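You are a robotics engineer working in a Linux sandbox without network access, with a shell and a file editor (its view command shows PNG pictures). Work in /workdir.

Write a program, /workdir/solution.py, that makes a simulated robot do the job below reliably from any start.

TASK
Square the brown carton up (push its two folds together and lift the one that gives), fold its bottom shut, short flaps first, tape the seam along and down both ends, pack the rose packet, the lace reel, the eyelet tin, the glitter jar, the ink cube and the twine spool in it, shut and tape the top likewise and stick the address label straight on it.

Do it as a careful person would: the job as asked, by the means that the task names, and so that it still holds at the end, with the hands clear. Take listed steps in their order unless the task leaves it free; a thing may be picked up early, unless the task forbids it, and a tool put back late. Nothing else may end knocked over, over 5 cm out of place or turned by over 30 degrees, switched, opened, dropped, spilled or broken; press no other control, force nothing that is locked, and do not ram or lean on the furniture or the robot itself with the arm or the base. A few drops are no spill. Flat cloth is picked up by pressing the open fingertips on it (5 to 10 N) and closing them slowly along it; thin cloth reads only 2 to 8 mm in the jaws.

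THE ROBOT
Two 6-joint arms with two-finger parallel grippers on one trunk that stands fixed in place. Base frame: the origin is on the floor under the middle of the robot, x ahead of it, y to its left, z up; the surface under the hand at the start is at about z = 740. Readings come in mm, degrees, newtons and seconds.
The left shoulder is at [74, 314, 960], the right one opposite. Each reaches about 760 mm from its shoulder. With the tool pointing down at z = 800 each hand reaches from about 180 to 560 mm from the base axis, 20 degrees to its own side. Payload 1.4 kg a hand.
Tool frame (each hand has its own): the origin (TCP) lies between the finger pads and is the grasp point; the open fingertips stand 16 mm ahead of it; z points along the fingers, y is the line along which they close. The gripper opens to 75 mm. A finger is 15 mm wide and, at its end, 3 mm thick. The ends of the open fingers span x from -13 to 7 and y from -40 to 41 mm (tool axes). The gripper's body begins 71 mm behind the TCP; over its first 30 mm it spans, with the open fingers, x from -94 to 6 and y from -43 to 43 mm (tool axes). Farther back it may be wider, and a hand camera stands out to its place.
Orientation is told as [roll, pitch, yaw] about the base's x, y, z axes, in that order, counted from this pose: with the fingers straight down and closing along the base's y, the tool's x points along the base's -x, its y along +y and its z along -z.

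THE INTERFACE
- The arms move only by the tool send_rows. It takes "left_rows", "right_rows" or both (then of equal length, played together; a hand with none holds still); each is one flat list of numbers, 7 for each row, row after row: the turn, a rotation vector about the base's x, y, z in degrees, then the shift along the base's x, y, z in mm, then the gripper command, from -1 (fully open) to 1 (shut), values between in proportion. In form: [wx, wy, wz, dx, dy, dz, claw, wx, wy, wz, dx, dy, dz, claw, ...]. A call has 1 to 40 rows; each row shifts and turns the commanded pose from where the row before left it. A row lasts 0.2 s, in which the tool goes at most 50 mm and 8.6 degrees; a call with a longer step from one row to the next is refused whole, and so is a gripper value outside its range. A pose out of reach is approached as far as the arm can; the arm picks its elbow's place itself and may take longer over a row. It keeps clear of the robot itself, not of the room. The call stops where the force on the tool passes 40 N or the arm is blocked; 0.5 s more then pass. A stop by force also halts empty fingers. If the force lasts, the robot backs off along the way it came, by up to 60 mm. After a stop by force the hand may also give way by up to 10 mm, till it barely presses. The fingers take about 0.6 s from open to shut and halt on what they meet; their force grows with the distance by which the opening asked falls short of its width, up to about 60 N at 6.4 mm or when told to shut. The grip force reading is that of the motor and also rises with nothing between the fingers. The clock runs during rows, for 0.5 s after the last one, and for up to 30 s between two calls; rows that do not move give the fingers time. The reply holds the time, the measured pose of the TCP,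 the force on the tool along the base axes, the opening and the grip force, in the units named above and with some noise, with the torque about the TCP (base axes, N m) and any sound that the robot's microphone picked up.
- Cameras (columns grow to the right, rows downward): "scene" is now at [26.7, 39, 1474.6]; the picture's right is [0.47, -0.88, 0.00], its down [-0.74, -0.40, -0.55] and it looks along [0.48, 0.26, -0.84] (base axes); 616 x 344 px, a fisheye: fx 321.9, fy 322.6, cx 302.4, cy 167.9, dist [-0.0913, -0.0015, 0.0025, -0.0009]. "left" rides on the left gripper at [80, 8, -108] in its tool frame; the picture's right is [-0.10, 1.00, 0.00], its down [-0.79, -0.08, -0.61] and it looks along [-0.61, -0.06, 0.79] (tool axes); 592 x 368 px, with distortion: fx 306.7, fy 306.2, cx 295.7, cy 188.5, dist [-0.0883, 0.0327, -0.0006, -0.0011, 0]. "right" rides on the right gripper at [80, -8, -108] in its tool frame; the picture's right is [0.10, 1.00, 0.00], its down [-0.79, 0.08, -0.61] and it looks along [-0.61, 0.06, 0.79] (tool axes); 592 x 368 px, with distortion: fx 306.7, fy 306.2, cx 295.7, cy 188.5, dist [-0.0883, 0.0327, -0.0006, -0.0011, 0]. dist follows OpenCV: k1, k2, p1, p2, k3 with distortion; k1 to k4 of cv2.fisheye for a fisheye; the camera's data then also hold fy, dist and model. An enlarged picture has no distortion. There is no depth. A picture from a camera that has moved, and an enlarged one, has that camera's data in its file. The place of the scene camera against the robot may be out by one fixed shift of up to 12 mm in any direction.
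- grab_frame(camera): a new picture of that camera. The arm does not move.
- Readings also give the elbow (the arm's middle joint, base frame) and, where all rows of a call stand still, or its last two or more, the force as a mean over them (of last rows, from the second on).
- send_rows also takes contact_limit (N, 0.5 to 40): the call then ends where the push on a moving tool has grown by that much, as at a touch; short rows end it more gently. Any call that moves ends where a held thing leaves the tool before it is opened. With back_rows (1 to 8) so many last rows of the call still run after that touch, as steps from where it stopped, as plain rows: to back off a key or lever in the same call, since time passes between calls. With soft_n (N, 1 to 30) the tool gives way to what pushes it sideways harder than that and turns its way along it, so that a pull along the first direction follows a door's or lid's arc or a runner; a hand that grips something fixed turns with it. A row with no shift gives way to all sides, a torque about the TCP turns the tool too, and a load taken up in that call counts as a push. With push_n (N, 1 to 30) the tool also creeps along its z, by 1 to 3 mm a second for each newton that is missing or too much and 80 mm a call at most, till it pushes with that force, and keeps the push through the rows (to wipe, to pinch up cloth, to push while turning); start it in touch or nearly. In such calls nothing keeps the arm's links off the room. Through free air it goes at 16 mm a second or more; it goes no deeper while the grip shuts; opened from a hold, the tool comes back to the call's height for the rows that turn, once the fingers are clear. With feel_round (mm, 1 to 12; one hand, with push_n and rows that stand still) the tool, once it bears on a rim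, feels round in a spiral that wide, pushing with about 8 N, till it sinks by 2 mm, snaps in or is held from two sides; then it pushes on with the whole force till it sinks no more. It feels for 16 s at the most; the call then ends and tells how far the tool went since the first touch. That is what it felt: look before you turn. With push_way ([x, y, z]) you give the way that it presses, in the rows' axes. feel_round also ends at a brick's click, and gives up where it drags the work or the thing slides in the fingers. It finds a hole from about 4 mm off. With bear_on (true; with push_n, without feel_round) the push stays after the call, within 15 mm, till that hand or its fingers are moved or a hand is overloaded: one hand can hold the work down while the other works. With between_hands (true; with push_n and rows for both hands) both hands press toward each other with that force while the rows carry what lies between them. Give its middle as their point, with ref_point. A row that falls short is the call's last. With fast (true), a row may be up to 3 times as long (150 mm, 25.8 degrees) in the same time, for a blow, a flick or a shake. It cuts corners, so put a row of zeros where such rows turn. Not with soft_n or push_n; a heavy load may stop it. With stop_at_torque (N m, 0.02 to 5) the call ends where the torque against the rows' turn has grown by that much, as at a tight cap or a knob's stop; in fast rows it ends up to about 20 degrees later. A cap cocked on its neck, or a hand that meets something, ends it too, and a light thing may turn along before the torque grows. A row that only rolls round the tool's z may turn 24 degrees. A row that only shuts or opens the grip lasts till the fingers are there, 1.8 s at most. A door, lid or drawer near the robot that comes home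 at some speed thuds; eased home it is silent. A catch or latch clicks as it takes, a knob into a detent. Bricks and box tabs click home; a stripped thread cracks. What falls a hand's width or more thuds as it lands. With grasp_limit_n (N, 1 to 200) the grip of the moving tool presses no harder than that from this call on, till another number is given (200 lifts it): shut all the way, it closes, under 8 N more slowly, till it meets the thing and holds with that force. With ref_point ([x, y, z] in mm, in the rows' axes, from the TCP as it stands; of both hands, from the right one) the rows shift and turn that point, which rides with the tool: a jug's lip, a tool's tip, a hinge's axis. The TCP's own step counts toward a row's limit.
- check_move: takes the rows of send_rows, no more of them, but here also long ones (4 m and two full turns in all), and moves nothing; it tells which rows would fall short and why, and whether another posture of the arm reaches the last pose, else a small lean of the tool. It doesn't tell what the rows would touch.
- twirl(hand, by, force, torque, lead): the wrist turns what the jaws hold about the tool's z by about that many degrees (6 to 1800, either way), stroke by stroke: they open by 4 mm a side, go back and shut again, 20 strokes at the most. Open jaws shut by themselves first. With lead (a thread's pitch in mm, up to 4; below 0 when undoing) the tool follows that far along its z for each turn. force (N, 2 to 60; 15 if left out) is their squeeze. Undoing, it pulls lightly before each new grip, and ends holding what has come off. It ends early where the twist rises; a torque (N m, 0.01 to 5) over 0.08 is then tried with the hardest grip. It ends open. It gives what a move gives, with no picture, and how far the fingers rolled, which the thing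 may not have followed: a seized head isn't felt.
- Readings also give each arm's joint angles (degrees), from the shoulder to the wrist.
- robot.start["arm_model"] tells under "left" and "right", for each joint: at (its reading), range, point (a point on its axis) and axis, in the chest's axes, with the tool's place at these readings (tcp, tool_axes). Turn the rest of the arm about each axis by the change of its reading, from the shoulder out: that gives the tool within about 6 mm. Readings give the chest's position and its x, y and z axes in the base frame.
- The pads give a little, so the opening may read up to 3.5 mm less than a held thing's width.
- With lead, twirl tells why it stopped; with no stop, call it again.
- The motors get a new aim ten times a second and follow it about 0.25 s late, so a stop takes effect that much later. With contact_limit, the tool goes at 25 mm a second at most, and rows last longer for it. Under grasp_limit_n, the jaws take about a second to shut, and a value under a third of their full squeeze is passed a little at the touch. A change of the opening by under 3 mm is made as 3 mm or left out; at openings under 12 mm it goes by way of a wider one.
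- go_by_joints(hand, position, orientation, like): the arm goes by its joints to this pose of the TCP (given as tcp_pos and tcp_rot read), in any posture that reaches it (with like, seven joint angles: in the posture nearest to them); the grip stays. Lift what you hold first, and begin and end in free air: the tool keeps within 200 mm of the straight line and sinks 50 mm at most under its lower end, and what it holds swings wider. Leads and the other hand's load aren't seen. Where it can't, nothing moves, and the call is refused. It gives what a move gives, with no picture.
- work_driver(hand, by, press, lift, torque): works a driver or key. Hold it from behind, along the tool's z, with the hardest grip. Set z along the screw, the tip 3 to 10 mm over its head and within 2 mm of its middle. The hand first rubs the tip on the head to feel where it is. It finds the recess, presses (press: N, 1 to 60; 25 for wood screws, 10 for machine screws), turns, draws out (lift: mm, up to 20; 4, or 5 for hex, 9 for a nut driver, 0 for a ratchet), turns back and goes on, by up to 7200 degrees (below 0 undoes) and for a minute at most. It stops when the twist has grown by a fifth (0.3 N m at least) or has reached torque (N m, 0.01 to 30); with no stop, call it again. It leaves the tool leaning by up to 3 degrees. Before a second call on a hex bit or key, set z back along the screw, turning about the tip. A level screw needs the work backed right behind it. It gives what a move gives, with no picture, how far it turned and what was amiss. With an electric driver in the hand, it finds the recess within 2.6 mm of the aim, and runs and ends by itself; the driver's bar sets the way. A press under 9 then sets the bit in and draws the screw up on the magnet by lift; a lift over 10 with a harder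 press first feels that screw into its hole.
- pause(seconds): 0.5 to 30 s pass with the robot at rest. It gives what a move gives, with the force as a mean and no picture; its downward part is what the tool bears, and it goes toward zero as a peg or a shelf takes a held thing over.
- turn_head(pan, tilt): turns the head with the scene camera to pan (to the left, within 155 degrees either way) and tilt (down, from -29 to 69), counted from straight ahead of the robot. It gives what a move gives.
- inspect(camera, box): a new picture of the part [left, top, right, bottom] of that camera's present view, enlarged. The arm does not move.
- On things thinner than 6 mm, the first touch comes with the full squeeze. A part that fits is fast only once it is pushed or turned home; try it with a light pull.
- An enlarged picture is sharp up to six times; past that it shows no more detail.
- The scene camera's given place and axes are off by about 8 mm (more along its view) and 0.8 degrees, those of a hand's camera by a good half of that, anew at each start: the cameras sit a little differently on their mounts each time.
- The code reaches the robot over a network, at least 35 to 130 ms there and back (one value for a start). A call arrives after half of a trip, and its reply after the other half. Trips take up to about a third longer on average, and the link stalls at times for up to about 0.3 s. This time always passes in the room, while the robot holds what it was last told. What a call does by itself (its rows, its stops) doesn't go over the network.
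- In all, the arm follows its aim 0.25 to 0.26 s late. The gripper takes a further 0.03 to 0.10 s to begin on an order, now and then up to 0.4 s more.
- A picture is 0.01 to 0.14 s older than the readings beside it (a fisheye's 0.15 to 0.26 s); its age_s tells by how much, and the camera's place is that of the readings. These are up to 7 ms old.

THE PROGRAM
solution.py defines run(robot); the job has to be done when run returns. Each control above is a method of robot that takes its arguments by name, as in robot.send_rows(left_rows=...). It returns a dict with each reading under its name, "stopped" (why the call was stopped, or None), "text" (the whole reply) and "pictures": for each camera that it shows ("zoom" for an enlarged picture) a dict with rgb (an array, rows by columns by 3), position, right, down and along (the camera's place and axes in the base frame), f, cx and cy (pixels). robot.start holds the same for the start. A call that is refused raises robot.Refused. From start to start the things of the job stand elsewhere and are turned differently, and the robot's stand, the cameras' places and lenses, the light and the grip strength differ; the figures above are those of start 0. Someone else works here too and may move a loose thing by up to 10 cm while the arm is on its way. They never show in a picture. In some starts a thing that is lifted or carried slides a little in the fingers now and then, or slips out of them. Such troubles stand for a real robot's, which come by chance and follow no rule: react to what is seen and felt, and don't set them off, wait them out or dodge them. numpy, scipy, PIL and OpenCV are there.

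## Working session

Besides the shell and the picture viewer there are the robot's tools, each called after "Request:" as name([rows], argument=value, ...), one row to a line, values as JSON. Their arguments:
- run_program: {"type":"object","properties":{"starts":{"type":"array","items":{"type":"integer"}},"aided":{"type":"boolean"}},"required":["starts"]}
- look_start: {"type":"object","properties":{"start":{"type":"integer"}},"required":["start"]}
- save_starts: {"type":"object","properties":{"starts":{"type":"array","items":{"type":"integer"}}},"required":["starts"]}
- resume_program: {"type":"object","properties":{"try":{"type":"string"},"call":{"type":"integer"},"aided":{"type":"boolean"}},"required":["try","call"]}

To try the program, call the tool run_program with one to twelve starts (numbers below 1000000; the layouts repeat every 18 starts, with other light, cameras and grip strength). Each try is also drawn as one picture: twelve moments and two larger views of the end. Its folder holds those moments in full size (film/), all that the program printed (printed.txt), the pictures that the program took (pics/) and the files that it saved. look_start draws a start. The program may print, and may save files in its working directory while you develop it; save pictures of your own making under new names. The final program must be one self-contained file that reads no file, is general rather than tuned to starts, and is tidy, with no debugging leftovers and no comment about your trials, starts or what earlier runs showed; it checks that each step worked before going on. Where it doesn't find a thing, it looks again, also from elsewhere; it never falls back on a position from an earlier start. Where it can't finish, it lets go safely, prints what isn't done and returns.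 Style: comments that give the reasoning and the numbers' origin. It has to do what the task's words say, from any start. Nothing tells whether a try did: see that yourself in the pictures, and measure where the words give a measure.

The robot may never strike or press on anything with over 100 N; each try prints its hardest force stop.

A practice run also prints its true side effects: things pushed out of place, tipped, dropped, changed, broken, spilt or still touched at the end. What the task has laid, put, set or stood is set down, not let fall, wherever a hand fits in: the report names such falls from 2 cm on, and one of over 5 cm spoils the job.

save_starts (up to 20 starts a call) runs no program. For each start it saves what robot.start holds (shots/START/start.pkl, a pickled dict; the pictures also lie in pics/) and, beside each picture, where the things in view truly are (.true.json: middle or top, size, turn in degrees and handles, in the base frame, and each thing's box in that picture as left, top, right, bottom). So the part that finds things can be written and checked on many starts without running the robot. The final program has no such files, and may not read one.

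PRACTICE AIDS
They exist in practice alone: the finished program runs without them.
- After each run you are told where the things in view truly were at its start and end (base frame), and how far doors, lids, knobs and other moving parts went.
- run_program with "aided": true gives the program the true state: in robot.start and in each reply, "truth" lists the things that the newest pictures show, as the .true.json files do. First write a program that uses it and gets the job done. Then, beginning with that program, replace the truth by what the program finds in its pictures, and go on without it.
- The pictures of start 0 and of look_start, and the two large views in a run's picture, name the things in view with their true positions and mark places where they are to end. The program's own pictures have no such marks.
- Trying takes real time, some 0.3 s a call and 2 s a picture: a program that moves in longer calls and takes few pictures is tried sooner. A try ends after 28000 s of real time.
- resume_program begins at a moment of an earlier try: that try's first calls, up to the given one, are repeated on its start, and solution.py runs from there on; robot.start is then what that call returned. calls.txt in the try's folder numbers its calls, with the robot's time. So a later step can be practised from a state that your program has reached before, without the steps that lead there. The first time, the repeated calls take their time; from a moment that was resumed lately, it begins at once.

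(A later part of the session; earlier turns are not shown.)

```bash
cd /workdir; cat src/01_head.py src/02_arm.py src/03_rig.py
```

```text
"""Erects a flat carton, tapes its bottom, packs six things, tapes its top and labels it.

Units are mm, degrees and newtons, in the robot's base frame.  The program has four layers:
the arms (kinematics and an error model), the rig (moves, with collision checks), the eyes
(models fitted to pictures, which also calibrate arms and cameras) and the job's steps.
"""
import contextlib
import copy
import functools
import itertools

import cv2
import numpy as np
from scipy.ndimage import gaussian_filter1d
from scipy.spatial.transform import Rotation

EX, EY, EZ = np.eye(3)
ZERO = np.zeros(3)
TABLE = 740.0


class Trouble(Exception):
    """A step did not work out; the message says what was seen or felt."""


# ------------------------------------------------------------------------------- geometry

def vec(*values):
    return np.array(values, float)


def norm(v):
    return np.linalg.norm(v, axis=-1)


def unit(v):
    return v / norm(v)[..., None]


def spin(turn_vector):
    """Rotation matrix (or matrices) for a rotation vector in degrees."""
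    return Rotation.from_rotvec(np.radians(turn_vector)).as_matrix()


def turn(axis, degrees):
    return spin(np.multiply.outer(degrees, axis))


def turn_between(start, end):
    """Rotation vector, in degrees, that takes one set of axes to another."""
    return np.degrees(Rotation.from_matrix(end @ start.T).as_rotvec())


def sin(degrees):
    return np.sin(np.radians(degrees))


def cos(degrees):
    return np.cos(np.radians(degrees))


def heading(yaw):
    return vec(cos(yaw), sin(yaw), 0)


def yaw_of(v):
    return float(np.degrees(np.arctan2(v[1], v[0])))


def wrap(degrees, period=360):
    return (degrees + period / 2) % period - period / 2


def at_height(point, z):
    return vec(point[0], point[1], z)


def grid(*ticks):
    return np.stack(np.meshgrid(*ticks, indexing="ij"), -1).astype(float)


def tool_axes(along, camera_side):
    """Tool axes with the fingers along one direction and the camera toward another."""
    z = unit(along)
    x = unit(camera_side - (camera_side @ z) * z)
    return np.c_[x, np.cross(z, x), z]


def leaning(toward, lean, camera_side=None):
    """Fingers that point down and, by `lean`, toward a level direction; camera underneath."""
    along = toward * sin(lean) - EZ * cos(lean)
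    return tool_axes(along, -toward if camera_side is None else camera_side)


class Place:
    """A frame on the table: u along a thing, v to the left of that, z the height as it is."""

    def __init__(self, centre, yaw):
        self.centre, self.yaw = at_height(centre, 0), float(yaw)
        self.u, self.v = heading(yaw), heading(yaw + 90)
        self.axes = np.c_[self.u, self.v, EZ]

    def __call__(self, u, v, z):
        return self.centre + self.axes @ vec(u, v, z)

    def moved(self, values):
        """Shifted by x and y, and turned."""
        return Place(self.centre + at_height(values, 0), self.yaw + values[2])

    def off(self, other):
        """Distance and turn to another place."""
        return norm(other.centre - self.centre), abs(wrap(other.yaw - self.yaw))


class Block:
    """A box in space: something to keep clear of, or a plate of the carton."""

    def __init__(self, centre, axes, half):
        self.centre, self.axes, self.half = centre, axes, np.asarray(half, float)

    def distance(self, points):
        beyond = np.abs((points - self.centre) @ self.axes) - self.half
        return norm(np.maximum(beyond, 0)) + np.minimum(beyond.max(-1), 0)

    def entry(self, origin, rays):
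        """How far along each ray from `origin` the box begins; infinite for a miss."""
        start = (origin - self.centre) @ self.axes
        slope = 1 / (rays @ self.axes + 1e-12)
        a, b = (-self.half - start) * slope, (self.half - start) * slope
        near, far = np.minimum(a, b).max(-1), np.maximum(a, b).min(-1)
        return np.where((near <= far) & (near > 0), near, np.inf)


# ----------------------------------------------------------------------------------- arms

# The left arm as robot.start["arm_model"] gives it, at the joint angles REFERENCE: a point
# on each joint's axis, then the middle between the fingertips.  The right arm mirrors it.
REFERENCE = vec(0, 0, 90, 0, 90, 0)
JOINT_POINTS = vec((60, 300, 919), (80, 300, 960), (80, 300, 1224), (325, 300, 1284),
                   (399, 300, 1284), (434, 300, 1284), (581.3, 300, 1240))
TOOL_AT_REFERENCE = vec((0, 0, 1), (0, 1, 0), (-1, 0, 0))
LOWEST, HIGHEST = vec(-148, -88, 2, -88, 2, -118), vec(173, 118, 175, 88, 178, 118)
TIP_AHEAD = 16.0                      # of the TCP; all aims here are for the fingertips
FULL_OPEN = 75.0
PARKED = vec(-65, 0, 85, 80, 90, 0)   # swung outward, off the scene camera's view of the work

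# Degrees per N m.  GIVE is how far a joint's reading yields to a load (measured by pressing
# on the table); SAG is the bending beyond the reading, a first guess for the calibration.
GIVE = vec(0.1, 0.1, 0.15, 2.6, 3.8, 5.0)
SAG = vec(0.04, 0.04, 0.05, 0.3, 0.5, 0.4)
PLAY = vec(0, 0, 0, 0.17, 0.17, 0)    # degrees that the wrist's gears shift when a load turns over
LINK_MASSES = (1.47, 0.98, 0.47, 0.4, 0.8)     # kg, upper arm to gripper


class Aim:
    """Where a hand is to rest, and the force and torque that it exerts there."""

    def __init__(self, tip, axes, force=ZERO, torque=ZERO):
        self.tip, self.axes, self.force, self.torque = tip, axes, force, torque

    def pushing(self, force, point=None):
        """The same aim with one more force, exerted at `point` or else at the tips."""
        lever = ZERO if point is None else (point - self.tip) / 1000
        return Aim(self.tip, self.axes, self.force + force, self.torque + np.cross(lever, force))

    def shifted(self, shift):
        return Aim(self.tip + shift, self.axes, self.force, self.torque)

    def back(self, distance):
        return Aim(self.tip - distance * self.axes[:, 2], self.axes)

    def slack(self):
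        return Aim(self.tip, self.axes)

    def toward(self, other, share):
        def mix(a, b):
            return a + share * (b - a)
        axes = spin(share * turn_between(self.axes, other.axes)) @ self.axes
        return Aim(mix(self.tip, other.tip), axes, mix(self.force, other.force),
                   mix(self.torque, other.torque))


def finger_offset(axes, which):
    """From the middle between the open fingertips to the tip on the tool's +y or -y side."""
    return axes @ vec(-3, 39 * which, 0)


def finger_aim(point, axes, which):
    return Aim(point - finger_offset(axes, which), axes)


class Arm:
    """One arm.  True joint angles are the readings plus offsets plus bending under load."""

    def __init__(self, name, side):
        self.name, self.side = name, side
        self.points = JOINT_POINTS * vec(1, side, 1)
        self.pivots = vec((0, 0, -side), EY, EY, EY, (0, 0, side), (-side, 0, 0))
        self.offsets, self.sag = np.zeros(6), SAG.copy()
        self.trunk = np.eye(3), ZERO  # turn and shift from the robot's own frame to the true one
        self.reading = None           # joint angles as last read
        self.told = None              # TCP and axes as last commanded
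        self.aim = None
        self.trim = np.zeros(6)       # added to commands against joint friction
        self.jaws = FULL_OPEN         # opening asked for
        self.width = FULL_OPEN        # opening as read
        self.release()

    def take(self, balls, put_back=None):
        """Notes what the hand carries, as balls (tool x, y, z and radius), and how to be rid of it."""
        self.cargo, self.put_back = balls, put_back

    def release(self):
        self.take(np.zeros((0, 4)))

    def chain(self, joints, as_read=False):
        """Fingertip, tool axes, joint points and joint axes, for one posture or many."""
        joints = np.asarray(joints) - REFERENCE
        turned, shift = (np.eye(3), ZERO) if as_read else self.trunk
        axes = np.broadcast_to(turned, joints.shape[:-1] + (3, 3))
        point = np.broadcast_to(turned @ self.points[0] + shift, joints.shape[:-1] + (3,))
        points, pivots = [], []
        for i in range(6):
            points.append(point)
            pivots.append(axes @ self.pivots[i])
            axes = axes @ turn(self.pivots[i], joints[..., i])
            point = point + axes @ (self.points[i + 1] - self.points[i])
        return point, axes @ TOOL_AT_REFERENCE, np.stack(points, -2), np.stack(pivots, -2)

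    def solve(self, tip, axes, as_read=False):
        """Joint angles for a pose, and the degrees left to the nearest limit of reach."""
        if not as_read:
            tip, axes = (tip - self.trunk[1]) @ self.trunk[0], self.trunk[0].T @ axes
        wrist = tip - axes @ vec(44, 0, 182.3) - at_height(self.points[0], 960)
        swing = yaw_of(wrist)
        along = turn(EZ, -swing) @ axes[:, 2]
        sideways = np.degrees(np.arcsin(np.clip(along[1], -1, 1)))
        dip = (np.degrees(np.arctan2(-along[2], along[0])) + 90) % 360 - 90
        out, up = np.hypot(*wrist[:2]) - 20 - 74 * cos(dip), wrist[2] + 74 * sin(dip)
        upper, fore = 264.0, np.hypot(245, 60)
        bend = np.arccos(np.clip((out**2 + up**2 - upper**2 - fore**2) / (2 * upper * fore), -1, 1))
        shoulder = np.degrees(np.arctan2(out, up)
                              - np.arctan2(fore * np.sin(bend), upper + fore * np.cos(bend)))
        elbow = np.degrees(bend + np.arctan2(60, 245))
        rest = (turn(EZ, swing) @ turn(EY, dip) @ turn(EZ, sideways)).T @ axes @ TOOL_AT_REFERENCE.T
        roll = np.degrees(np.arctan2(rest[2, 1], rest[1, 1]))
        joints = vec(-self.side * swing, shoulder, elbow, dip - shoulder - elbow + 90,
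                     90 + self.side * sideways, -self.side * roll)
        stretch_left = (upper + fore - np.hypot(out, up)) / 2
        return joints, min((joints - LOWEST).min(), (HIGHEST - joints).min(), stretch_left)

    def torques(self, joints, aim=None):
        """Joint torques (N m) from the arm's own weight, and from what the hand exerts."""
        tip, axes, points, pivots = self.chain(joints)
        middles = [(points[i] + points[i + 1]) / 2 for i in (1, 2, 3)]
        middles += [0.3 * points[4] + 0.7 * points[5], tip - axes @ vec(35, 0, 116)]
        weight = np.zeros((6, 3))
        for i, (mass, middle) in enumerate(zip(LINK_MASSES, middles)):
            weight[:i + 2] += np.cross(middle - points[:i + 2], -9.81 * mass * EZ) / 1000
        exerted = ZERO if aim is None else np.cross(tip - points, aim.force) / 1000 + aim.torque
        return (pivots * weight).sum(1), (pivots * exerted).sum(1)

    def error(self, load):
        """True joint angles less their readings, under these torques."""
        return self.offsets + self.sag * load + PLAY * np.tanh(load / 0.1)

    def command(self, joints, aim):
        """What to ask of the soft joints so that they truly rest at `joints` under a load."""
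        weight, exerted = self.torques(joints, aim)
        return joints - self.error(weight - exerted) + GIVE * exerted + self.trim

    @property
    def load(self):
        return np.subtract(*self.torques(self.reading, self.aim))

    @property
    def joints(self):
        return self.reading + self.error(self.load)

    @property
    def pose(self):
        return Aim(*self.chain(self.joints)[:2])

    @property
    def lag(self):
        """How far the fingertips stand from their aim."""
        return self.pose.tip - self.aim.tip

    def compliance(self):
        """Millimetres that the fingertips yield to a newton, as a matrix."""
        tip, _, points, pivots = self.chain(self.joints)
        levers = np.cross(pivots, tip - points)
        return levers.T @ (levers * np.radians(GIVE)[:, None]) / 1000

    def balls(self, joints, width=None):
        """Centres and radii of balls that cover the arm from the elbow on, with its cargo."""
        tip, axes, points, _ = self.chain(joints)
        half = (self.width if width is None else width) / 2
        hand = [(80, 8 * self.side, -124, 22), (35, 0, -124, 16), (-44, 0, -122, 38)]
        for s in (-1, 1):
            hand += [(-5, s * (half + 2), -8, 10), (-14, s * (half + 7), -35, 20),
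                     (-18, s * (half + 8), -65, 23), (-62, s * (half + 8), -68, 23),
                     (-18, s * 22, -88, 25), (-70, s * 22, -88, 25)]
        hand = np.r_[vec(*hand), self.cargo]
        elbow, wrist = points[..., 2:3, :], points[..., 3:4, :]
        forearm = elbow + vec(0, 0.35, 0.7)[:, None] * (wrist - elbow)
        in_hand = tip[..., None, :] + hand[:, :3] @ np.swapaxes(axes, -1, -2)
        return (np.concatenate([forearm, points[..., 3:, :], in_hand], -2),
                np.r_[52, 48, 46, 42, 32, 38, hand[:, 3]])

    def body_gap(self, joints):
        """Room to the robot's own base plate, mast and shoulders, as check_move reckons it."""
        tip, axes, points, _ = self.chain(joints, as_read=True)
        hand = vec((-44, 0, -126), (80, 8 * self.side, -124), (-90, 0, -76), (0, 0, 0),
                   (-44, 43, -86), (-44, -43, -86))
        centres = np.concatenate([points[..., 2:4, :].mean(-2, keepdims=True), points[..., 3:, :],
                                  tip[..., None, :] + hand @ np.swapaxes(axes, -1, -2)], -2)
        x, y, z = np.moveaxis(centres, -1, 0)
        plate = (np.hypot(np.maximum(x - 174, 0), np.maximum(z - 853, 0))
                 + np.minimum(np.maximum(x - 174, z - 853), 0))
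        mast = np.hypot(x + 35, y) - 32
        shoulder = np.hypot(np.hypot(x - 60, np.abs(y) - 300), np.maximum(z - 980, 0)) - np.where(y * self.side > 0, 66, 110)
        radii = vec(49, 33, 19, 37, 35, 16, 13, 18, 28, 28)
        return (np.minimum(np.minimum(plate, mast), shoulder) - radii).min(-1)

    def room(self, *aims):
        """The least that any of the aims leaves to a joint's limit (degrees) or the body (mm)."""
        least = np.inf
        for aim in aims:
            joints, margin = self.solve(aim.tip, aim.axes)
            if margin > 0:
                asked = self.command(joints, aim) - self.trim
                margin = min(margin, (asked - LOWEST).min(), (HIGHEST - asked).min(),
                             self.body_gap(asked) - 5)
            least = min(least, margin)
        return least


# ---------------------------------------------------------------------------------- moves

ROW_SHIFT, ROW_TURN = 45.0, 8.0       # just inside what one row of send_rows may do
CLUTTER = TABLE + 80                  # nothing that lies on the table is taller than this


def read_pose(reply, arm):
    turned = Rotation.from_euler("xyz", reply[arm.name + "_tcp_rot"], degrees=True)
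    return vec(*reply[arm.name + "_tcp_pos"]), turned.as_matrix() * vec(-1, 1, -1)


class Rig:
    """Moves the two arms to aims in the true frame, and keeps track of what they were told."""

    def __init__(self, robot):
        self.robot = robot
        self.left, self.right = self.arms = Arm("left", 1), Arm("right", -1)
        self.obstacles = {}           # name: list of Blocks that travel keeps clear of
        self.terrain = None
        self.sounds = []
        self.read(robot.start)
        for arm in self.arms:
            self.forget_aim(arm)

    def read(self, reply):
        """Takes in a reply.  Joint angles come from the TCP's pose, which is read more finely."""
        for arm in self.arms:
            point, axes = read_pose(reply, arm)
            arm.reading = arm.solve(point + TIP_AHEAD * axes[:, 2], axes, as_read=True)[0]
            arm.width = reply[arm.name + "_gripper_width"]
        self.sounds += [line for line in reply.get("text", "").splitlines() if "heard" in line]
        self.reply = reply
        return reply

    def forget_aim(self, arm, told=None):
        """After a stop the robot goes on from where the hand is, and so must we."""
        arm.told = told or read_pose(self.reply, arm)
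        arm.aim, arm.trim = None, np.zeros(6)
        arm.aim = arm.pose

    def heard(self, word):
        return sum(line.count(word) for line in self.sounds)

    def send(self, commands, **options):
        """Plays joint commands, one a row, for one arm or both; False if the robot stopped."""
        poses = {}
        for arm, joints in commands.items():
            tips, axes = arm.chain(np.array(joints), as_read=True)[:2]
            poses[arm] = [arm.told] + list(zip(tips - TIP_AHEAD * axes[..., 2], axes))
        rows = {arm: [] for arm in commands}
        for i in range(len(joints)):
            steps = {arm: np.r_[turn_between(p[i][1], p[i + 1][1]), p[i + 1][0] - p[i][0]]
                     for arm, p in poses.items()}
            parts = 1 + int(max(max(norm(s[:3]) / ROW_TURN, norm(s[3:]) / ROW_SHIFT)
                                for s in steps.values()))
            for arm, step in steps.items():
                rows[arm] += [np.r_[step / parts, 1 - 2 * arm.jaws / FULL_OPEN]] * parts
        for first in range(0, len(rows[arm]), 40):
            lists = {arm.name + "_rows": np.round(r[first:first + 40], 4).ravel().tolist()
                     for arm, r in rows.items()}
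            reply = self.read(self.robot.send_rows(**lists, **options))
            if reply["stopped"] or "out of reach" in reply["text"]:
                for arm in commands:
                    self.forget_aim(arm)
                return False
        for arm in commands:
            arm.told = poses[arm][-1]
        return True

    def follow(self, paths, step=10, rest=0, may_stop=False, **options):
        """Takes hands in straight lines through lists of aims, in time with each other."""
        commands = {arm: [] for arm in paths}
        for i in range(max(map(len, paths.values()))):
            legs = {arm: (([arm.aim] + path)[min(i, len(path))], path[min(i, len(path) - 1)])
                    for arm, path in paths.items()}
            count = 1 + int(max(max(norm(b.tip - a.tip), 3 * norm(turn_between(a.axes, b.axes)),
                                    2 * norm(b.force - a.force)) for a, b in legs.values()) / step)
            for arm, (start, end) in legs.items():
                for k in range(1, count + 1):
                    aim = start.toward(end, k / count)
                    joints, margin = arm.solve(aim.tip, aim.axes)
                    if margin < -1:
                        raise Trouble(f"the {arm.name} hand cannot reach {aim.tip.round()}")
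                    commands[arm].append(np.clip(arm.command(joints, aim), LOWEST + 0.5, HIGHEST - 0.5))
        for arm, path in paths.items():
            arm.aim = path[-1]
            commands[arm] += commands[arm][-1:] * rest
        arrived = self.send(commands, **options)
        if not arrived and not may_stop:
            raise Trouble(f"a move was cut short ({self.reply['stopped'] or 'out of reach'})")
        return arrived

    def move(self, arm, *aims, **options):
        return self.follow({arm: list(aims)}, **options)

    def shift(self, arm, shift, **options):
        return self.move(arm, arm.aim.shifted(shift), **options)

    def settle(self, *arms, within=0.7):
        """Joint friction leaves a free hand a few mm off its aim: nudge the joints until not."""
        for _ in range(4):
            off = [arm for arm in arms if norm(arm.lag) > within]
            if not off:
                return
            for arm in off:
                missing = arm.solve(arm.aim.tip, arm.aim.axes)[0] - arm.joints
                arm.trim = np.clip(arm.trim + 0.8 * missing, -3, 3)
            self.follow({arm: [arm.aim] for arm in off})

    def bear(self, arm, aim, force):
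        """Presses on a surface that should lie at an aim; tells how far off it was met.

        The wrist is soft in one way only, so a hand that is told to go into a surface presses
        far harder than meant.  Hence it touches lightly first and takes that place for its aim.
        """
        self.move(arm, aim.shifted(2 * unit(force)).pushing(3 * unit(force)), step=3, rest=1)
        self.move(arm, Aim(arm.pose.tip, aim.axes).pushing(force), step=6, rest=1)
        return arm.aim.tip - aim.tip

    def lift_off(self, arm, shift):
        """Takes the force off a hand where it stands, so that it drags nothing along, and leaves."""
        here = Aim(arm.pose.tip, arm.aim.axes)
        self.move(arm, here, here.shifted(6 * unit(shift)), step=4)
        self.move(arm, here.shifted(shift), step=25)

    def back_off(self, arm):
        """Leaves whatever a hand is touching: back along its fingers and up, as far as it reaches."""
        here = arm.pose
        if np.abs(arm.joints - PARKED).max() > 5:
            way = [here.back(back).shifted(up * EZ) for back, up in ((0, 0), (25, 5), (50, 15), (75, 40), (75, 80))]
            way = list(itertools.takewhile(lambda aim: arm.room(aim) > 0, way))
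            if way:
                self.move(arm, *way, may_stop=True)

    def push_home(self, arm, most, within=2):
        """A hand that slides a load stays behind its aim: adds level force, up to `most`, till it is there."""
        for _ in range(5):
            if norm(arm.lag[:2]) < within or norm(arm.aim.force[:2]) > most:
                return
            missing = at_height(np.linalg.solve(arm.compliance()[:2, :2], -arm.lag[:2]), 0)
            self.move(arm, arm.aim.pushing(missing * min(1, 3 / norm(missing))), rest=1)

    def grip(self, arm, opening, force=200):
        """Sets the jaws and waits for them; returns the opening as read."""
        arm.jaws = opening
        self.move(arm, arm.aim, rest=5, grasp_limit_n=force)
        return arm.width

    def wait(self, seconds):
        self.read(self.robot.pause(seconds=seconds))

    def gaps(self, arm, joints, width=None, floor=CLUTTER, ignore=()):
        """Room between an arm, in one posture or many, and each thing that it must not touch."""
        centres, radii = arm.balls(joints, width)
        other = self.right if arm is self.left else self.left
        others, other_radii = other.balls(other.joints)
        rooms = [(norm(centres[..., None, :] - others) - other_radii).min(-1), centres[..., 2] - floor]
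        if self.terrain:
            rooms.append(self.terrain.distance(centres))
        rooms += [np.min([block.distance(centres) for block in blocks], 0)
                  for name, blocks in self.obstacles.items() if blocks and name not in ignore]
        return np.stack([(room - radii).min(-1) for room in rooms] + [arm.body_gap(joints)], -1)

    def gap(self, *args, **options):
        return self.gaps(*args, **options).min(-1)

    def route(self, arm, start, end, width):
        """A free path in joint space: trees grow from both ends till they meet, then corners are cut."""
        def apart(a, b):
            return norm((a - b) * (1, 1, 1, 0.5, 0.5, 0.3))

        def passable(a, b):
            # An end of the path may lie close to the work; the margin grows away from it.
            postures = np.linspace(a, b, 3 + int(apart(a, b) / 2.5))
            allowed = [rooms + apart(postures, e)[:, None] / 3 - 1 for e, rooms in ends]
            return (self.gaps(arm, postures, width) > np.minimum(np.minimum(*allowed), 12)).all()

        def nearest(paths, posture):
            return paths[np.argmin(apart(np.array([path[-1] for path in paths]), posture))]

        ends = [(e, self.gaps(arm, e, width)) for e in (start, end)]
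        if passable(start, end):
            return [start, end]
        random, trees = np.random.default_rng(0), ([[start]], [[end]])
        for i in range(3000):
            own, other = trees[i % 2], trees[1 - i % 2]
            target = start + random.random() * (end - start) + random.normal(size=6) * random.uniform(3, 45)
            target = np.clip(target, LOWEST + 6, HIGHEST - 6)
            path = nearest(own, target)
            way = path[-1] + (target - path[-1]) * min(1, random.uniform(5, 30) / apart(target, path[-1]))
            if passable(path[-1], way):
                own.append(path + [way])
                if passable(way, nearest(other, way)[-1]):
                    corners = (own[-1] + nearest(other, way)[::-1])[::-1 if i % 2 else 1]
                    break
        else:
            raise Trouble(f"the {arm.name} arm finds no free way")
        for _ in range(40):
            i = random.integers(1, max(len(corners) - 1, 2))
            if len(corners) > 2 and passable(corners[i - 1], corners[i + 1]):
                del corners[i]
            elif len(corners) > 2:
                way = corners[i] + random.uniform(0.1, 0.5) * (corners[i + random.choice((-1, 1))] - corners[i])
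                if passable(corners[i - 1], way) and passable(way, corners[i + 1]):
                    corners[i] = way
        return corners

    def travel(self, arm, aim, opening=None):
        """Swings an arm through free air to an aim, setting the jaws on the way."""
        end, margin = arm.solve(aim.tip, aim.axes)
        if margin < 0:
            raise Trouble(f"the {arm.name} hand cannot reach {aim.tip.round()}")
        start, before = arm.joints, arm.aim
        corners = self.route(arm, start, end, max(arm.width, opening or 0))
        postures = []
        for a, b in zip(corners, corners[1:]):
            tips, axes = arm.chain(np.linspace(a, b, 9))[:2]
            swing = max(norm(turn_between(axes[i], axes[i + 1])) for i in range(8))
            count = 1 + int(8 * max(norm(np.diff(tips, axis=0)).max() / 38, swing / 7))
            postures += list(np.linspace(a, b, count + 1)[1:])
        arm.jaws = arm.jaws if opening is None else opening
        arm.aim, arm.trim = aim, np.zeros(6)
        commands = [np.clip(arm.command(joints, before.toward(aim, (i + 1) / len(postures))),
                            LOWEST + 0.5, HIGHEST - 0.5) for i, joints in enumerate(postures)]
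        if not self.send({arm: commands + commands[-1:] * 2}):
            raise Trouble(f"the {arm.name} arm was stopped on its way")

    def park(self, *arms):
        for arm in arms or self.arms:
            if norm(arm.aim.force) > 2 and not len(arm.cargo):      # it is pressing on something
                self.back_off(arm)
            if np.abs(arm.joints - PARKED).max() > 5:
                self.travel(arm, Aim(*arm.chain(PARKED)[:2]))
```

```bash
cd /workdir; cat src/04_view.py src/05_carton.py src/06_eyes.py
```

```text
# ------------------------------------------------------------------------------- pictures

def sample(image, pixels):
    flat = np.clip(pixels.reshape(-1, 2), -9999, 9999).astype(np.float32)
    padded = np.resize(flat, (1 + len(flat) // 1000, 1000, 2))       # remap wants a small grid
    values = cv2.remap(image, padded, None, cv2.INTER_LINEAR, borderMode=cv2.BORDER_REPLICATE)
    return values.reshape(-1, *image.shape[2:])[:len(flat)].reshape(pixels.shape[:-1] + image.shape[2:])


def hue(rgb):
    """Logarithms of red to green and of green to blue, which shade leaves alone, and of green."""
    logs = np.log(rgb.astype(np.float32) + 4)
    return np.concatenate([logs[..., :2] - logs[..., 1:], logs[..., 1:2]], -1)


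def fit(residuals, values, spreads, scale, start=None, rounds=3):
    """Robust Gauss-Newton.  Values are drawn to `start` (or zero) as their spreads allow."""
    start = np.zeros(len(values)) if start is None else start
    for _ in range(rounds):
        r = residuals(values)
        slopes = np.array([(residuals(values + 1e-3 * nudge) - r) / 1e-3
                           for nudge in np.diag(spreads)]).T
        weights = 1 / (1 + (r / scale)**2)**2 / scale**2
        values = values - spreads * np.linalg.solve(
            slopes.T @ (slopes * weights[:, None]) + np.eye(len(values)),
            slopes.T @ (weights * r) + (values - start) / spreads)
    return values


class View:
    """A picture with its camera's lens and pose (axes: right, down, along)."""

    def __init__(self, picture):
        self.rgb = np.asarray(picture["rgb"])
        self.position = vec(*picture["position"])
        u, _, v = np.linalg.svd(np.c_[picture["right"], picture["down"], picture["along"]])
        self.axes = u @ v
        self.focal = vec(picture["f"], picture.get("fy", picture["f"]))
        self.middle = vec(picture["cx"], picture["cy"])
        self.fisheye = picture.get("model") == "fisheye"
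        self.bends = np.array(picture.get("dist", [0] * 5), float)
        self.size = vec(*self.rgb.shape[1::-1])

    def moved(self, rotation, shift):
        """The same picture after the camera's pose has been put through a rigid motion."""
        view = copy.copy(self)
        view.position, view.axes = rotation @ self.position + shift, rotation @ self.axes
        return view

    def nudged(self, values):
        """The same picture with the camera shifted, and turned where it stands."""
        view = copy.copy(self)
        view.position, view.axes = self.position + values[:3], spin(values[3:]) @ self.axes
        return view

    def pixels(self, points):
        local = (points - self.position) @ self.axes
        depth = np.maximum(local[..., 2], 0.4 * norm(local))   # keeps far-out points off the picture
        x, y, k = local[..., 0] / depth, local[..., 1] / depth, self.bends
        r2 = x * x + y * y
        if self.fisheye:
            t = np.arctan(np.sqrt(r2))
            gain = t * np.polyval([k[3], k[2], k[1], k[0], 1], t * t) / (np.sqrt(r2) + 1e-12)
            x, y = x * gain, y * gain
        else:
            gain = np.polyval([k[4], k[1], k[0], 1], r2)
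            x, y = (x * gain + 2 * k[2] * x * y + k[3] * (r2 + 2 * x * x),
                    y * gain + 2 * k[3] * x * y + k[2] * (r2 + 2 * y * y))
        return np.stack([x, y], -1) * self.focal + self.middle

    def rays(self, pixels):
        points = ((np.asarray(pixels, float) - self.middle) / self.focal).reshape(-1, 1, 2)
        if self.fisheye:
            points = cv2.fisheye.undistortPoints(points, np.eye(3), self.bends)
        elif self.bends.any():
            points = cv2.undistortPointsIter(points, np.eye(3), self.bends, None, None, (3, 20, 1e-7))
        return unit(np.c_[points.reshape(-1, 2), np.ones(len(points))] @ self.axes.T)

    def shows(self, points, border=5):
        pixels = self.pixels(points)
        ahead = unit(points - self.position) @ self.axes[:, 2] > 0.45
        return ahead & ((pixels > border) & (pixels < self.size - 1 - border)).all(-1)


# ----------------------------------------------------------------------------- the carton

# Measured in pictures: inner length and width, the board, the walls' heights and the flaps.
LENGTH, WIDTH, BOARD = 240.0, 170.0, 3.5
LONG_WALL, SHORT_WALL, FLAP = 101.0, 94.0, 86.5
FLAP_SLIT = 3.0                       # each flap ends this far short of the corners


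class Carton:
    """The carton as twelve plates.

    Lying, its place is the middle of the wall that it lies on, with u from the left fold to
    the right one and the bottom flaps at -v.  Standing, its place is its middle, u along it.
    `corner` is the angle between the walls at the left fold, `short` and `long` are how far
    the upper flaps are folded in; the lower ones are open or shut.  `on_end` is the standing
    carton after a quarter turn about v.
    """

    on_end = False

    def __init__(self, place, lying=False, corner=90.0, shut_below=False, short=(0, 0), long=(0, 0)):
        self.place, self.lying, self.corner, self.shut_below = place, lying, corner, shut_below
        self.short, self.long = tuple(short), tuple(long)

    def but(self, **changes):
        other = copy.copy(self)
        vars(other).update(changes)
        return other

    def varied(self, values):
        """Changed in x, y, yaw, the corner, the two short flaps and the two long ones."""
        return self.but(place=self.place.moved(values), corner=self.corner + values[3],
                        short=tuple(self.short + values[4:6]), long=tuple(self.long + values[6:8]))

    @property
    def middle(self):
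        """Height of the middle of the standing carton's walls."""
        return TABLE + LONG_WALL / 2 + (BOARD / 2 if self.shut_below else FLAP)

    @property
    def rim(self):
        """Height of the hinges of the upper long flaps."""
        return self.middle + LONG_WALL / 2

    @property
    def top(self):
        return self.rim + BOARD / 2

    def plates(self):
        u, v = self.place.u, self.place.v
        if self.lying:
            tube, side = -v, u * cos(self.corner) + EZ * sin(self.corner)
            first = self.place(-LENGTH / 2, 0, TABLE + BOARD)
        else:
            tube, side = EZ, u * cos(self.corner) + v * sin(self.corner)
            first = self.place(0, 0, self.middle) - u * LENGTH / 2 - side * WIDTH / 2
        corners = first + np.cumsum([ZERO, u * LENGTH, side * WIDTH, -u * LENGTH], 0)
        plates = []
        for i, folded in enumerate((self.long[0], self.short[1], self.long[1], self.short[0])):
            edge = corners[(i + 1) % 4] - corners[i]
            along, height = unit(edge), (LONG_WALL, SHORT_WALL)[i % 2]
            outward = np.cross(along, tube)
            centre = corners[i] + edge / 2 + outward * BOARD / 2
            plates.append(Block(centre, np.c_[along, tube, outward], (norm(edge) / 2, height / 2, BOARD / 2)))
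            for end, angle in ((1, folded), (-1, 90 * self.shut_below)):
                way = end * tube * cos(angle) - outward * sin(angle)
                plates.append(Block(centre + end * tube * height / 2 + way * FLAP / 2,
                                    np.c_[along, way, np.cross(along, way)],
                                    (norm(edge) / 2 - FLAP_SLIT, FLAP / 2, BOARD / 2)))
        if self.on_end:
            tipped, old, new = turn(v, 90), self.place(0, 0, self.middle), self.place(0, 0, TABLE + LENGTH / 2 + BOARD)
            return [Block(new + tipped @ (plate.centre - old), tipped @ plate.axes, plate.half) for plate in plates]
        return plates


def on_plates(plates, rows):
    """Rows of plate number, point, tangent and normal, taken from the plates' frames to the base's."""
    numbers = rows[:, 0].astype(int)
    axes = np.array([plate.axes for plate in plates])[numbers]
    points, tangents, normals = np.einsum("nij,nkj->kni", axes, rows[:, 1:].reshape(-1, 3, 3))
    return points + np.array([plate.centre for plate in plates])[numbers], tangents, normals


# -------------------------------------------------------------------------------- cameras

HEAD = dict(pan=-4, tilt=60)          # the fisheye then takes in the whole table
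CARTON_TINT = vec(0.39, 0.17)         # of the board, less that of the table in the same picture
TIP_CORNERS = vec((5.7, -39.6, 0), (5.7, 39.6, 0))     # of the open fingers, on the camera's side


def flat_outline(eye=vec(0, 0, 5000)):
    """Points (u, v, z) round the flat carton as seen from `eye`, and their outward normals."""
    fold = WIDTH - LENGTH / 2                           # where the two upper walls meet
    far, long, short = LENGTH / 2 + WIDTH, LONG_WALL / 2 + FLAP, SHORT_WALL / 2 + FLAP
    low, high = TABLE + 2 * BOARD, TABLE + 13.5         # the layers gape by 2 degrees
    left, right = -LENGTH / 2 + FLAP_SLIT, far - FLAP_SLIT
    lines = [((-LENGTH / 2, -42, low), (-LENGTH / 2, 42, low), -EX), ((far, -45, high), (far, 45, high), EX)]
    for s in (-1, 1):
        lines += [((fold + 8, s * long, high), (right - 5, s * long, high), s * EY),
                  ((right, s * 58, high), (right, s * (long - 5), high), EX),
                  ((left, s * 55, low), (left, s * (short - 5), low), -EX),
                  ((left, s * short, low), (fold - 8, s * short, high), s * EY)]
    points, normals = [], []
    for a, b, normal in lines:
        for point in np.linspace(a, b, int(norm(vec(*a) - b) / 8))[1:]:
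            # On the left half the long flap below sticks out, unless the short one hides it.
            below = vec(point[0], normal[1] * long, TABLE + BOARD)
            spread = [(p - eye) @ normal / (eye[2] - p[2]) for p in (point, below)]
            points.append(below if normal[1] and point[0] < fold and spread[1] > spread[0] else point)
            normals.append(normal)
    return np.array(points), np.array(normals)


def outline_misses(view, place, edges):
    """Pixels by which the model's outline misses the edges that were found."""
    outline, found, across = edges
    return ((view.pixels(place.centre + outline @ place.axes.T) - found) * across).sum(1)


def across_edges(view, points, tangents, normals):
    """Where model edge points fall in a picture, and the outward direction there."""
    pixels = view.pixels(points)
    along = unit(view.pixels(points + tangents) - pixels + 1e-9)
    across = along[:, ::-1] * vec(-1, 1)
    outward = ((view.pixels(points + normals) - pixels) * across).sum(1)
    return pixels, across * np.where(outward < 0, -1, 1)[:, None]


def profiles(image, pixels, across, steps):
    """The image along short lines across edges, each the mean of three such lines."""
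    lines = pixels[:, None] + steps[:, None] * across[:, None]
    along = (across[:, ::-1] * vec(-1, 1))[:, None]
    return sum(sample(image, lines + k * along) for k in (-1.5, 0, 1.5)) / 3


def steepest(slopes, steps, reach):
    """Offset and height of the highest peak of each row, favouring those near the middle."""
    best = np.clip(np.argmax(slopes * np.exp(-(steps / reach)**2 / 2), 1), 1, len(steps) - 2)
    a, b, c = (slopes[np.arange(len(best)), best + k] for k in (-1, 0, 1))
    part = np.clip((a - c) / (2 * np.minimum(a - 2 * b + c, -1e-6)), -1, 1)
    return steps[best] + part * (steps[1] - steps[0]), b


class Cameras:
    """Takes pictures and puts them in their true places; finds those places to begin with."""

    def __init__(self, rig):
        self.rig = rig
        self.errors = {name: np.zeros(6) for name in ("scene", "left", "right")}   # shift, turn
        self.table_hues = {}
        self.latest = {}              # each camera's last whole picture, for aiming zooms

    def take(self, arm=None, around=None):
        """A picture from the scene camera or a hand's, enlarged round some points if given."""
        name, robot = arm.name if arm else "scene", self.rig.robot
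        if around is None or arm or name not in self.latest:
            self.latest[name] = self.register(robot.grab_frame(camera=name)["pictures"][name], arm)
        whole = self.corrected(self.latest[name])
        if around is None:
            return whole
        pixels = whole.pixels(np.array(around))
        low = np.clip(pixels.min(0), 0, whole.size - 30)
        high = np.clip(pixels.max(0), low + 29, whole.size - 1)
        box = [int(side) for side in (*low, *high)]
        return self.corrected(self.register(robot.inspect(camera=name, box=box)["pictures"]["zoom"], arm))

    def register(self, picture, arm):
        view = View(picture)
        view.camera, view.arm = arm.name if arm else "scene", arm
        view.as_read = view.position, view.axes
        if arm:
            view.reading, view.load = arm.reading, arm.load
            view.tool = arm.chain(arm.reading, as_read=True)[:2]
        return view

    def corrected(self, view):
        view, error = copy.copy(view), self.errors[view.camera]
        position, axes = view.as_read
        if view.arm is None:
            view.position, view.axes = position + error[:3], spin(error[3:]) @ axes
        else:
            arm, (read_tip, read_axes) = view.arm, view.tool
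            tip, tool = arm.chain(view.reading + arm.error(view.load))[:2]
            view.position = tip + tool @ (read_axes.T @ (position - read_tip) + error[:3])
            view.axes = tool @ spin(error[3:]) @ read_axes.T @ axes
        return view

    def learn_table(self, views, points):
        """The table is the greenest thing that many of these points on it show."""
        hues = np.concatenate([hue(sample(view.rgb, view.pixels(points[view.shows(points)]))) for view in views])
        self.table_hues[views[0].camera] = np.median(hues[hues[:, 0] < np.percentile(hues[:, 0], 25) + 0.06], 0)

    def hues(self, view, rgb):
        """Hues in which the table is zero, so that a camera's colour cast and gain drop out."""
        return hue(rgb) - self.table_hues[view.camera]

    def is_table(self, view, rgb):
        return norm(self.hues(view, rgb)[..., :2]) < 0.12

    def is_board(self, view, rgb):
        return norm(self.hues(view, rgb)[..., :2] - CARTON_TINT) < 0.2

    def plan_view(self, view, xs, ys, z=TABLE):
        """The picture laid out on a level plane: rows follow xs, columns ys."""
        points = grid(xs, ys, [z])[:, :, 0]
        return sample(view.rgb, view.pixels(points)) * view.shows(points, 1)[..., None]

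    def find_flat_carton(self):
        """Slides and turns a rectangle over the board-coloured part of the table."""
        view = self.take()
        xs, ys = np.arange(0, 900, 4.0), np.arange(-800, 700, 4.0)
        if "scene" not in self.table_hues:
            spots = grid(np.arange(300, 620, 10), np.arange(-500, 360, 10), [TABLE])
            self.learn_table([view], spots.reshape(-1, 3))
        board = self.is_board(view, self.plan_view(view, xs, ys, TABLE + 8))
        cells = grid(np.arange(-280, 281, 4), np.arange(-280, 281, 4))
        half = vec(LENGTH + WIDTH, LONG_WALL + 2 * FLAP) / 2
        best = (0, None)
        for yaw in range(-178, 0, 2):                   # the bottom flaps face the robot
            beyond = (np.abs(cells @ Place(ZERO, yaw).axes[:2, :2]) - half).max(-1)
            pattern = np.select([beyond < 0, beyond < 25], [1, -1]) / (beyond < 0).sum()
            scores = cv2.filter2D(board.astype(np.float32), -1, pattern.astype(np.float32),
                                  borderType=cv2.BORDER_CONSTANT)
            i, j = np.unravel_index(scores.argmax(), scores.shape)
            if scores[i, j] > best[0]:
                best = scores[i, j], Place(vec(xs[i], ys[j], 0) - heading(yaw) * WIDTH / 2, yaw)
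        if best[0] < 0.6:
            raise Trouble("no flat carton is to be seen")
        return best[1]

    def flat_edges(self, view, place, reach):
        """Outline points of the flat carton, the pixels where they show, and the normals there."""
        outline, normals = flat_outline((view.position - place.centre) @ place.axes)
        points, normals = place.centre + outline @ place.axes.T, normals @ place.axes.T
        pixels, across = across_edges(view, points, np.cross(normals, EZ), normals)
        steps = np.arange(-reach - 2, reach + 2.1, 0.5)
        colours = profiles(view.rgb.astype(np.float32), pixels, across, steps)
        brown = colours[..., 0] - np.exp(self.table_hues[view.camera][0]) * colours[..., 1]
        offsets, _ = steepest(-gaussian_filter1d(brown, 2, order=1), steps, reach)
        found = pixels + offsets[:, None] * across
        sides = profiles(view.rgb.astype(np.float32), found, across, vec(-4, 7))
        good = (view.shows(points, 10) & (np.abs(offsets) < reach)
                & self.is_board(view, sides[:, 0]) & self.is_table(view, sides[:, 1]))
        return outline[good], found[good], across[good]

    def viewpoints(self, arm, place, count):
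        """Postures, as unlike as can be, in which a hand's camera sees much of the flat carton."""
        lens = self.register(self.rig.robot.start["pictures"][arm.name], None)
        start_tip, start_axes = read_pose(self.rig.robot.start, arm)
        start_tip = start_tip + TIP_AHEAD * start_axes[:, 2]
        outline, normals = flat_outline()
        outline = place.centre + outline @ place.axes.T
        random = np.random.default_rng(1)
        postures = random.uniform((-20, -20, 40, -10, 35, -105), (85, 70, 150, 80, 145, 105), (20000, 6))
        tips, axes = arm.chain(postures)[:2]
        near = (axes[:, 2, 2] < -0.4) & (tips[:, 2] < 1020) & (tips[:, 0] > 220) & (tips[:, 2] > 840)
        postures, tips, axes = postures[near], tips[near], axes[near]
        usable = []
        for i in np.flatnonzero(self.rig.gap(arm, postures, FULL_OPEN) > 25):
            rotation = axes[i] @ start_axes.T
            view = lens.moved(rotation, tips[i] - rotation @ start_tip)
            seen = (view.shows(outline, 25) & (view.pixels(outline)[:, 1] < 175)    # above the fingers
                    & (norm(outline - view.position) < 520))
            if min((seen & (np.abs(normals[:, k]) > 0.5)).sum() for k in (0, 1)) >= 16:
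                usable.append(postures[i])
        if len(usable) < count:
            raise Trouble(f"the {arm.name} hand's camera gets no view of the carton")
        usable, weights = np.array(usable), vec(1, 1, 1, 1, 1, 0.6)
        chosen, tour = [usable.mean(0)], [arm.joints]
        while len(chosen) <= count:
            apart = norm((usable[:, None] - chosen) * weights).min(1)
            chosen.append(usable[apart.argmax()])
        chosen = chosen[1:]
        while chosen:
            tour.append(chosen.pop(int(np.argmin(norm((chosen - tour[-1]) * weights)))))
        return tour[1:]

    def trace_flat(self, view, place):
        """The flat carton's edges in a view whose pose is still some degrees out; None if lost."""
        outline, normals = flat_outline()
        points, normals = place.centre + outline @ place.axes.T, normals @ place.axes.T
        pixels, across = across_edges(view, points, np.cross(normals, EZ), normals)
        board = np.pad(self.is_board(view, view.rgb), 1).astype(np.float32)
        table = np.pad(self.is_table(view, view.rgb), 1).astype(np.float32)
        shifts = grid(np.arange(-90, 91, 3), np.arange(-90, 91, 3)).reshape(-1, 1, 2)
        scores = (sample(board, pixels - 9 * across + shifts) * sample(table, pixels + 9 * across + shifts)).sum(1)
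        right, down = np.degrees(shifts[np.argmax(scores - norm(shifts[:, 0]) / 30), 0] / view.focal)
        view = view.nudged(np.r_[ZERO, view.axes @ vec(down, -right, 0)])
        values = np.zeros(6)
        for reach in (28, 20, 12, 6, 3, 3):
            edges = self.flat_edges(view.nudged(values), place, reach)
            if len(edges[0]) < 15:
                return None
            values = fit(lambda v: outline_misses(view.nudged(v), place, edges), values,
                         vec(25, 25, 25, 5, 5, 5), reach / 3, rounds=2)
        return edges if np.median(np.abs(outline_misses(view.nudged(values), place, edges))) < 0.5 else None

    def fingertip_pixels(self, views):
        """The open fingers' topmost points; only the fingers are dark in most of a hand's views."""
        grey = np.percentile([view.rgb.mean(2) for view in views], 75, axis=0).astype(np.float32)
        found = []
        for expected in self.tip_pixels(views[0]):
            window = expected + grid(*[np.arange(-25, 25, 0.125)] * 2)[..., ::-1]
            patch = sample(grey, window)
            dark = patch < (np.percentile(patch, 5) + np.median(patch[:80])) / 2
            parts = cv2.connectedComponents(dark.astype(np.uint8))[1]
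            finger = window[parts == np.bincount(parts[-1], dark[-1]).argmax()]
            top = finger[:, 1].min()
            found.append((finger[finger[:, 1] < top + 1, 0].mean(), top))
        return np.array(found)

    def tip_pixels(self, view):
        tip, tool = view.arm.chain(view.reading + view.arm.error(view.load))[:2]
        return self.corrected(view).pixels(tip + TIP_CORNERS @ tool.T)

    def calibrate(self, views, place):
        """Fits the flat carton's place and all errors of arms and cameras to its outline.

        The carton's known size and the table's height fix the scale and the level, and the
        two shoulders fix the rest.  Spreads are the errors that the robot's description gives.
        """
        def apply(values):
            self.errors["scene"] = values[3:9]
            lean, chest = spin(vec(*values[9:11], 0)), vec(0, 0, 960)
            for arm, own in zip(self.rig.arms, values[12:].reshape(2, 3, 6)):
                arm.trunk = lean, chest - lean @ chest + values[11] * EZ
                arm.offsets, self.errors[arm.name], arm.sag = own[0], own[1], SAG + own[2]
            return place.moved(values)

        def misses(values):
            at = apply(values)
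            return np.concatenate([outline_misses(self.corrected(view), at, edges) for view, edges in traced]
                                  + [(self.tip_pixels(view) - found).ravel() for view, found in tips] * 12)

        traced = [(view, self.trace_flat(self.corrected(view), place)) for view in views]
        traced = [(view, edges) for view, edges in traced if edges]
        for camera, least in (("scene", 1), ("left", 6), ("right", 6)):
            if sum(view.camera == camera for view, _ in traced) < least:
                raise Trouble(f"the {camera} camera does not make out the flat carton")
        by_hand = [[view for view in views if view.arm is arm] for arm in self.rig.arms]
        tips = [(own[0], self.fingertip_pixels(own)) for own in by_hand]
        per_arm = [2] * 6 + [2] * 3 + [0.3] * 3 + [0.001, 0.02, 0.02, 0.06, 0.1, 0.001]
        spreads = vec(30, 30, 6, 9, 9, 9, 0.8, 0.8, 0.8, 0.5, 1, 4, *per_arm, *per_arm)
        values = np.zeros(len(spreads))
        for scale in (20, 5, 2, 1.5):
            values = fit(misses, values, spreads, scale, rounds=2)
        if np.median(np.abs(misses(values))) > 0.7:
            raise Trouble("the cameras' pictures of the flat carton do not agree")
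        return apply(values)
```

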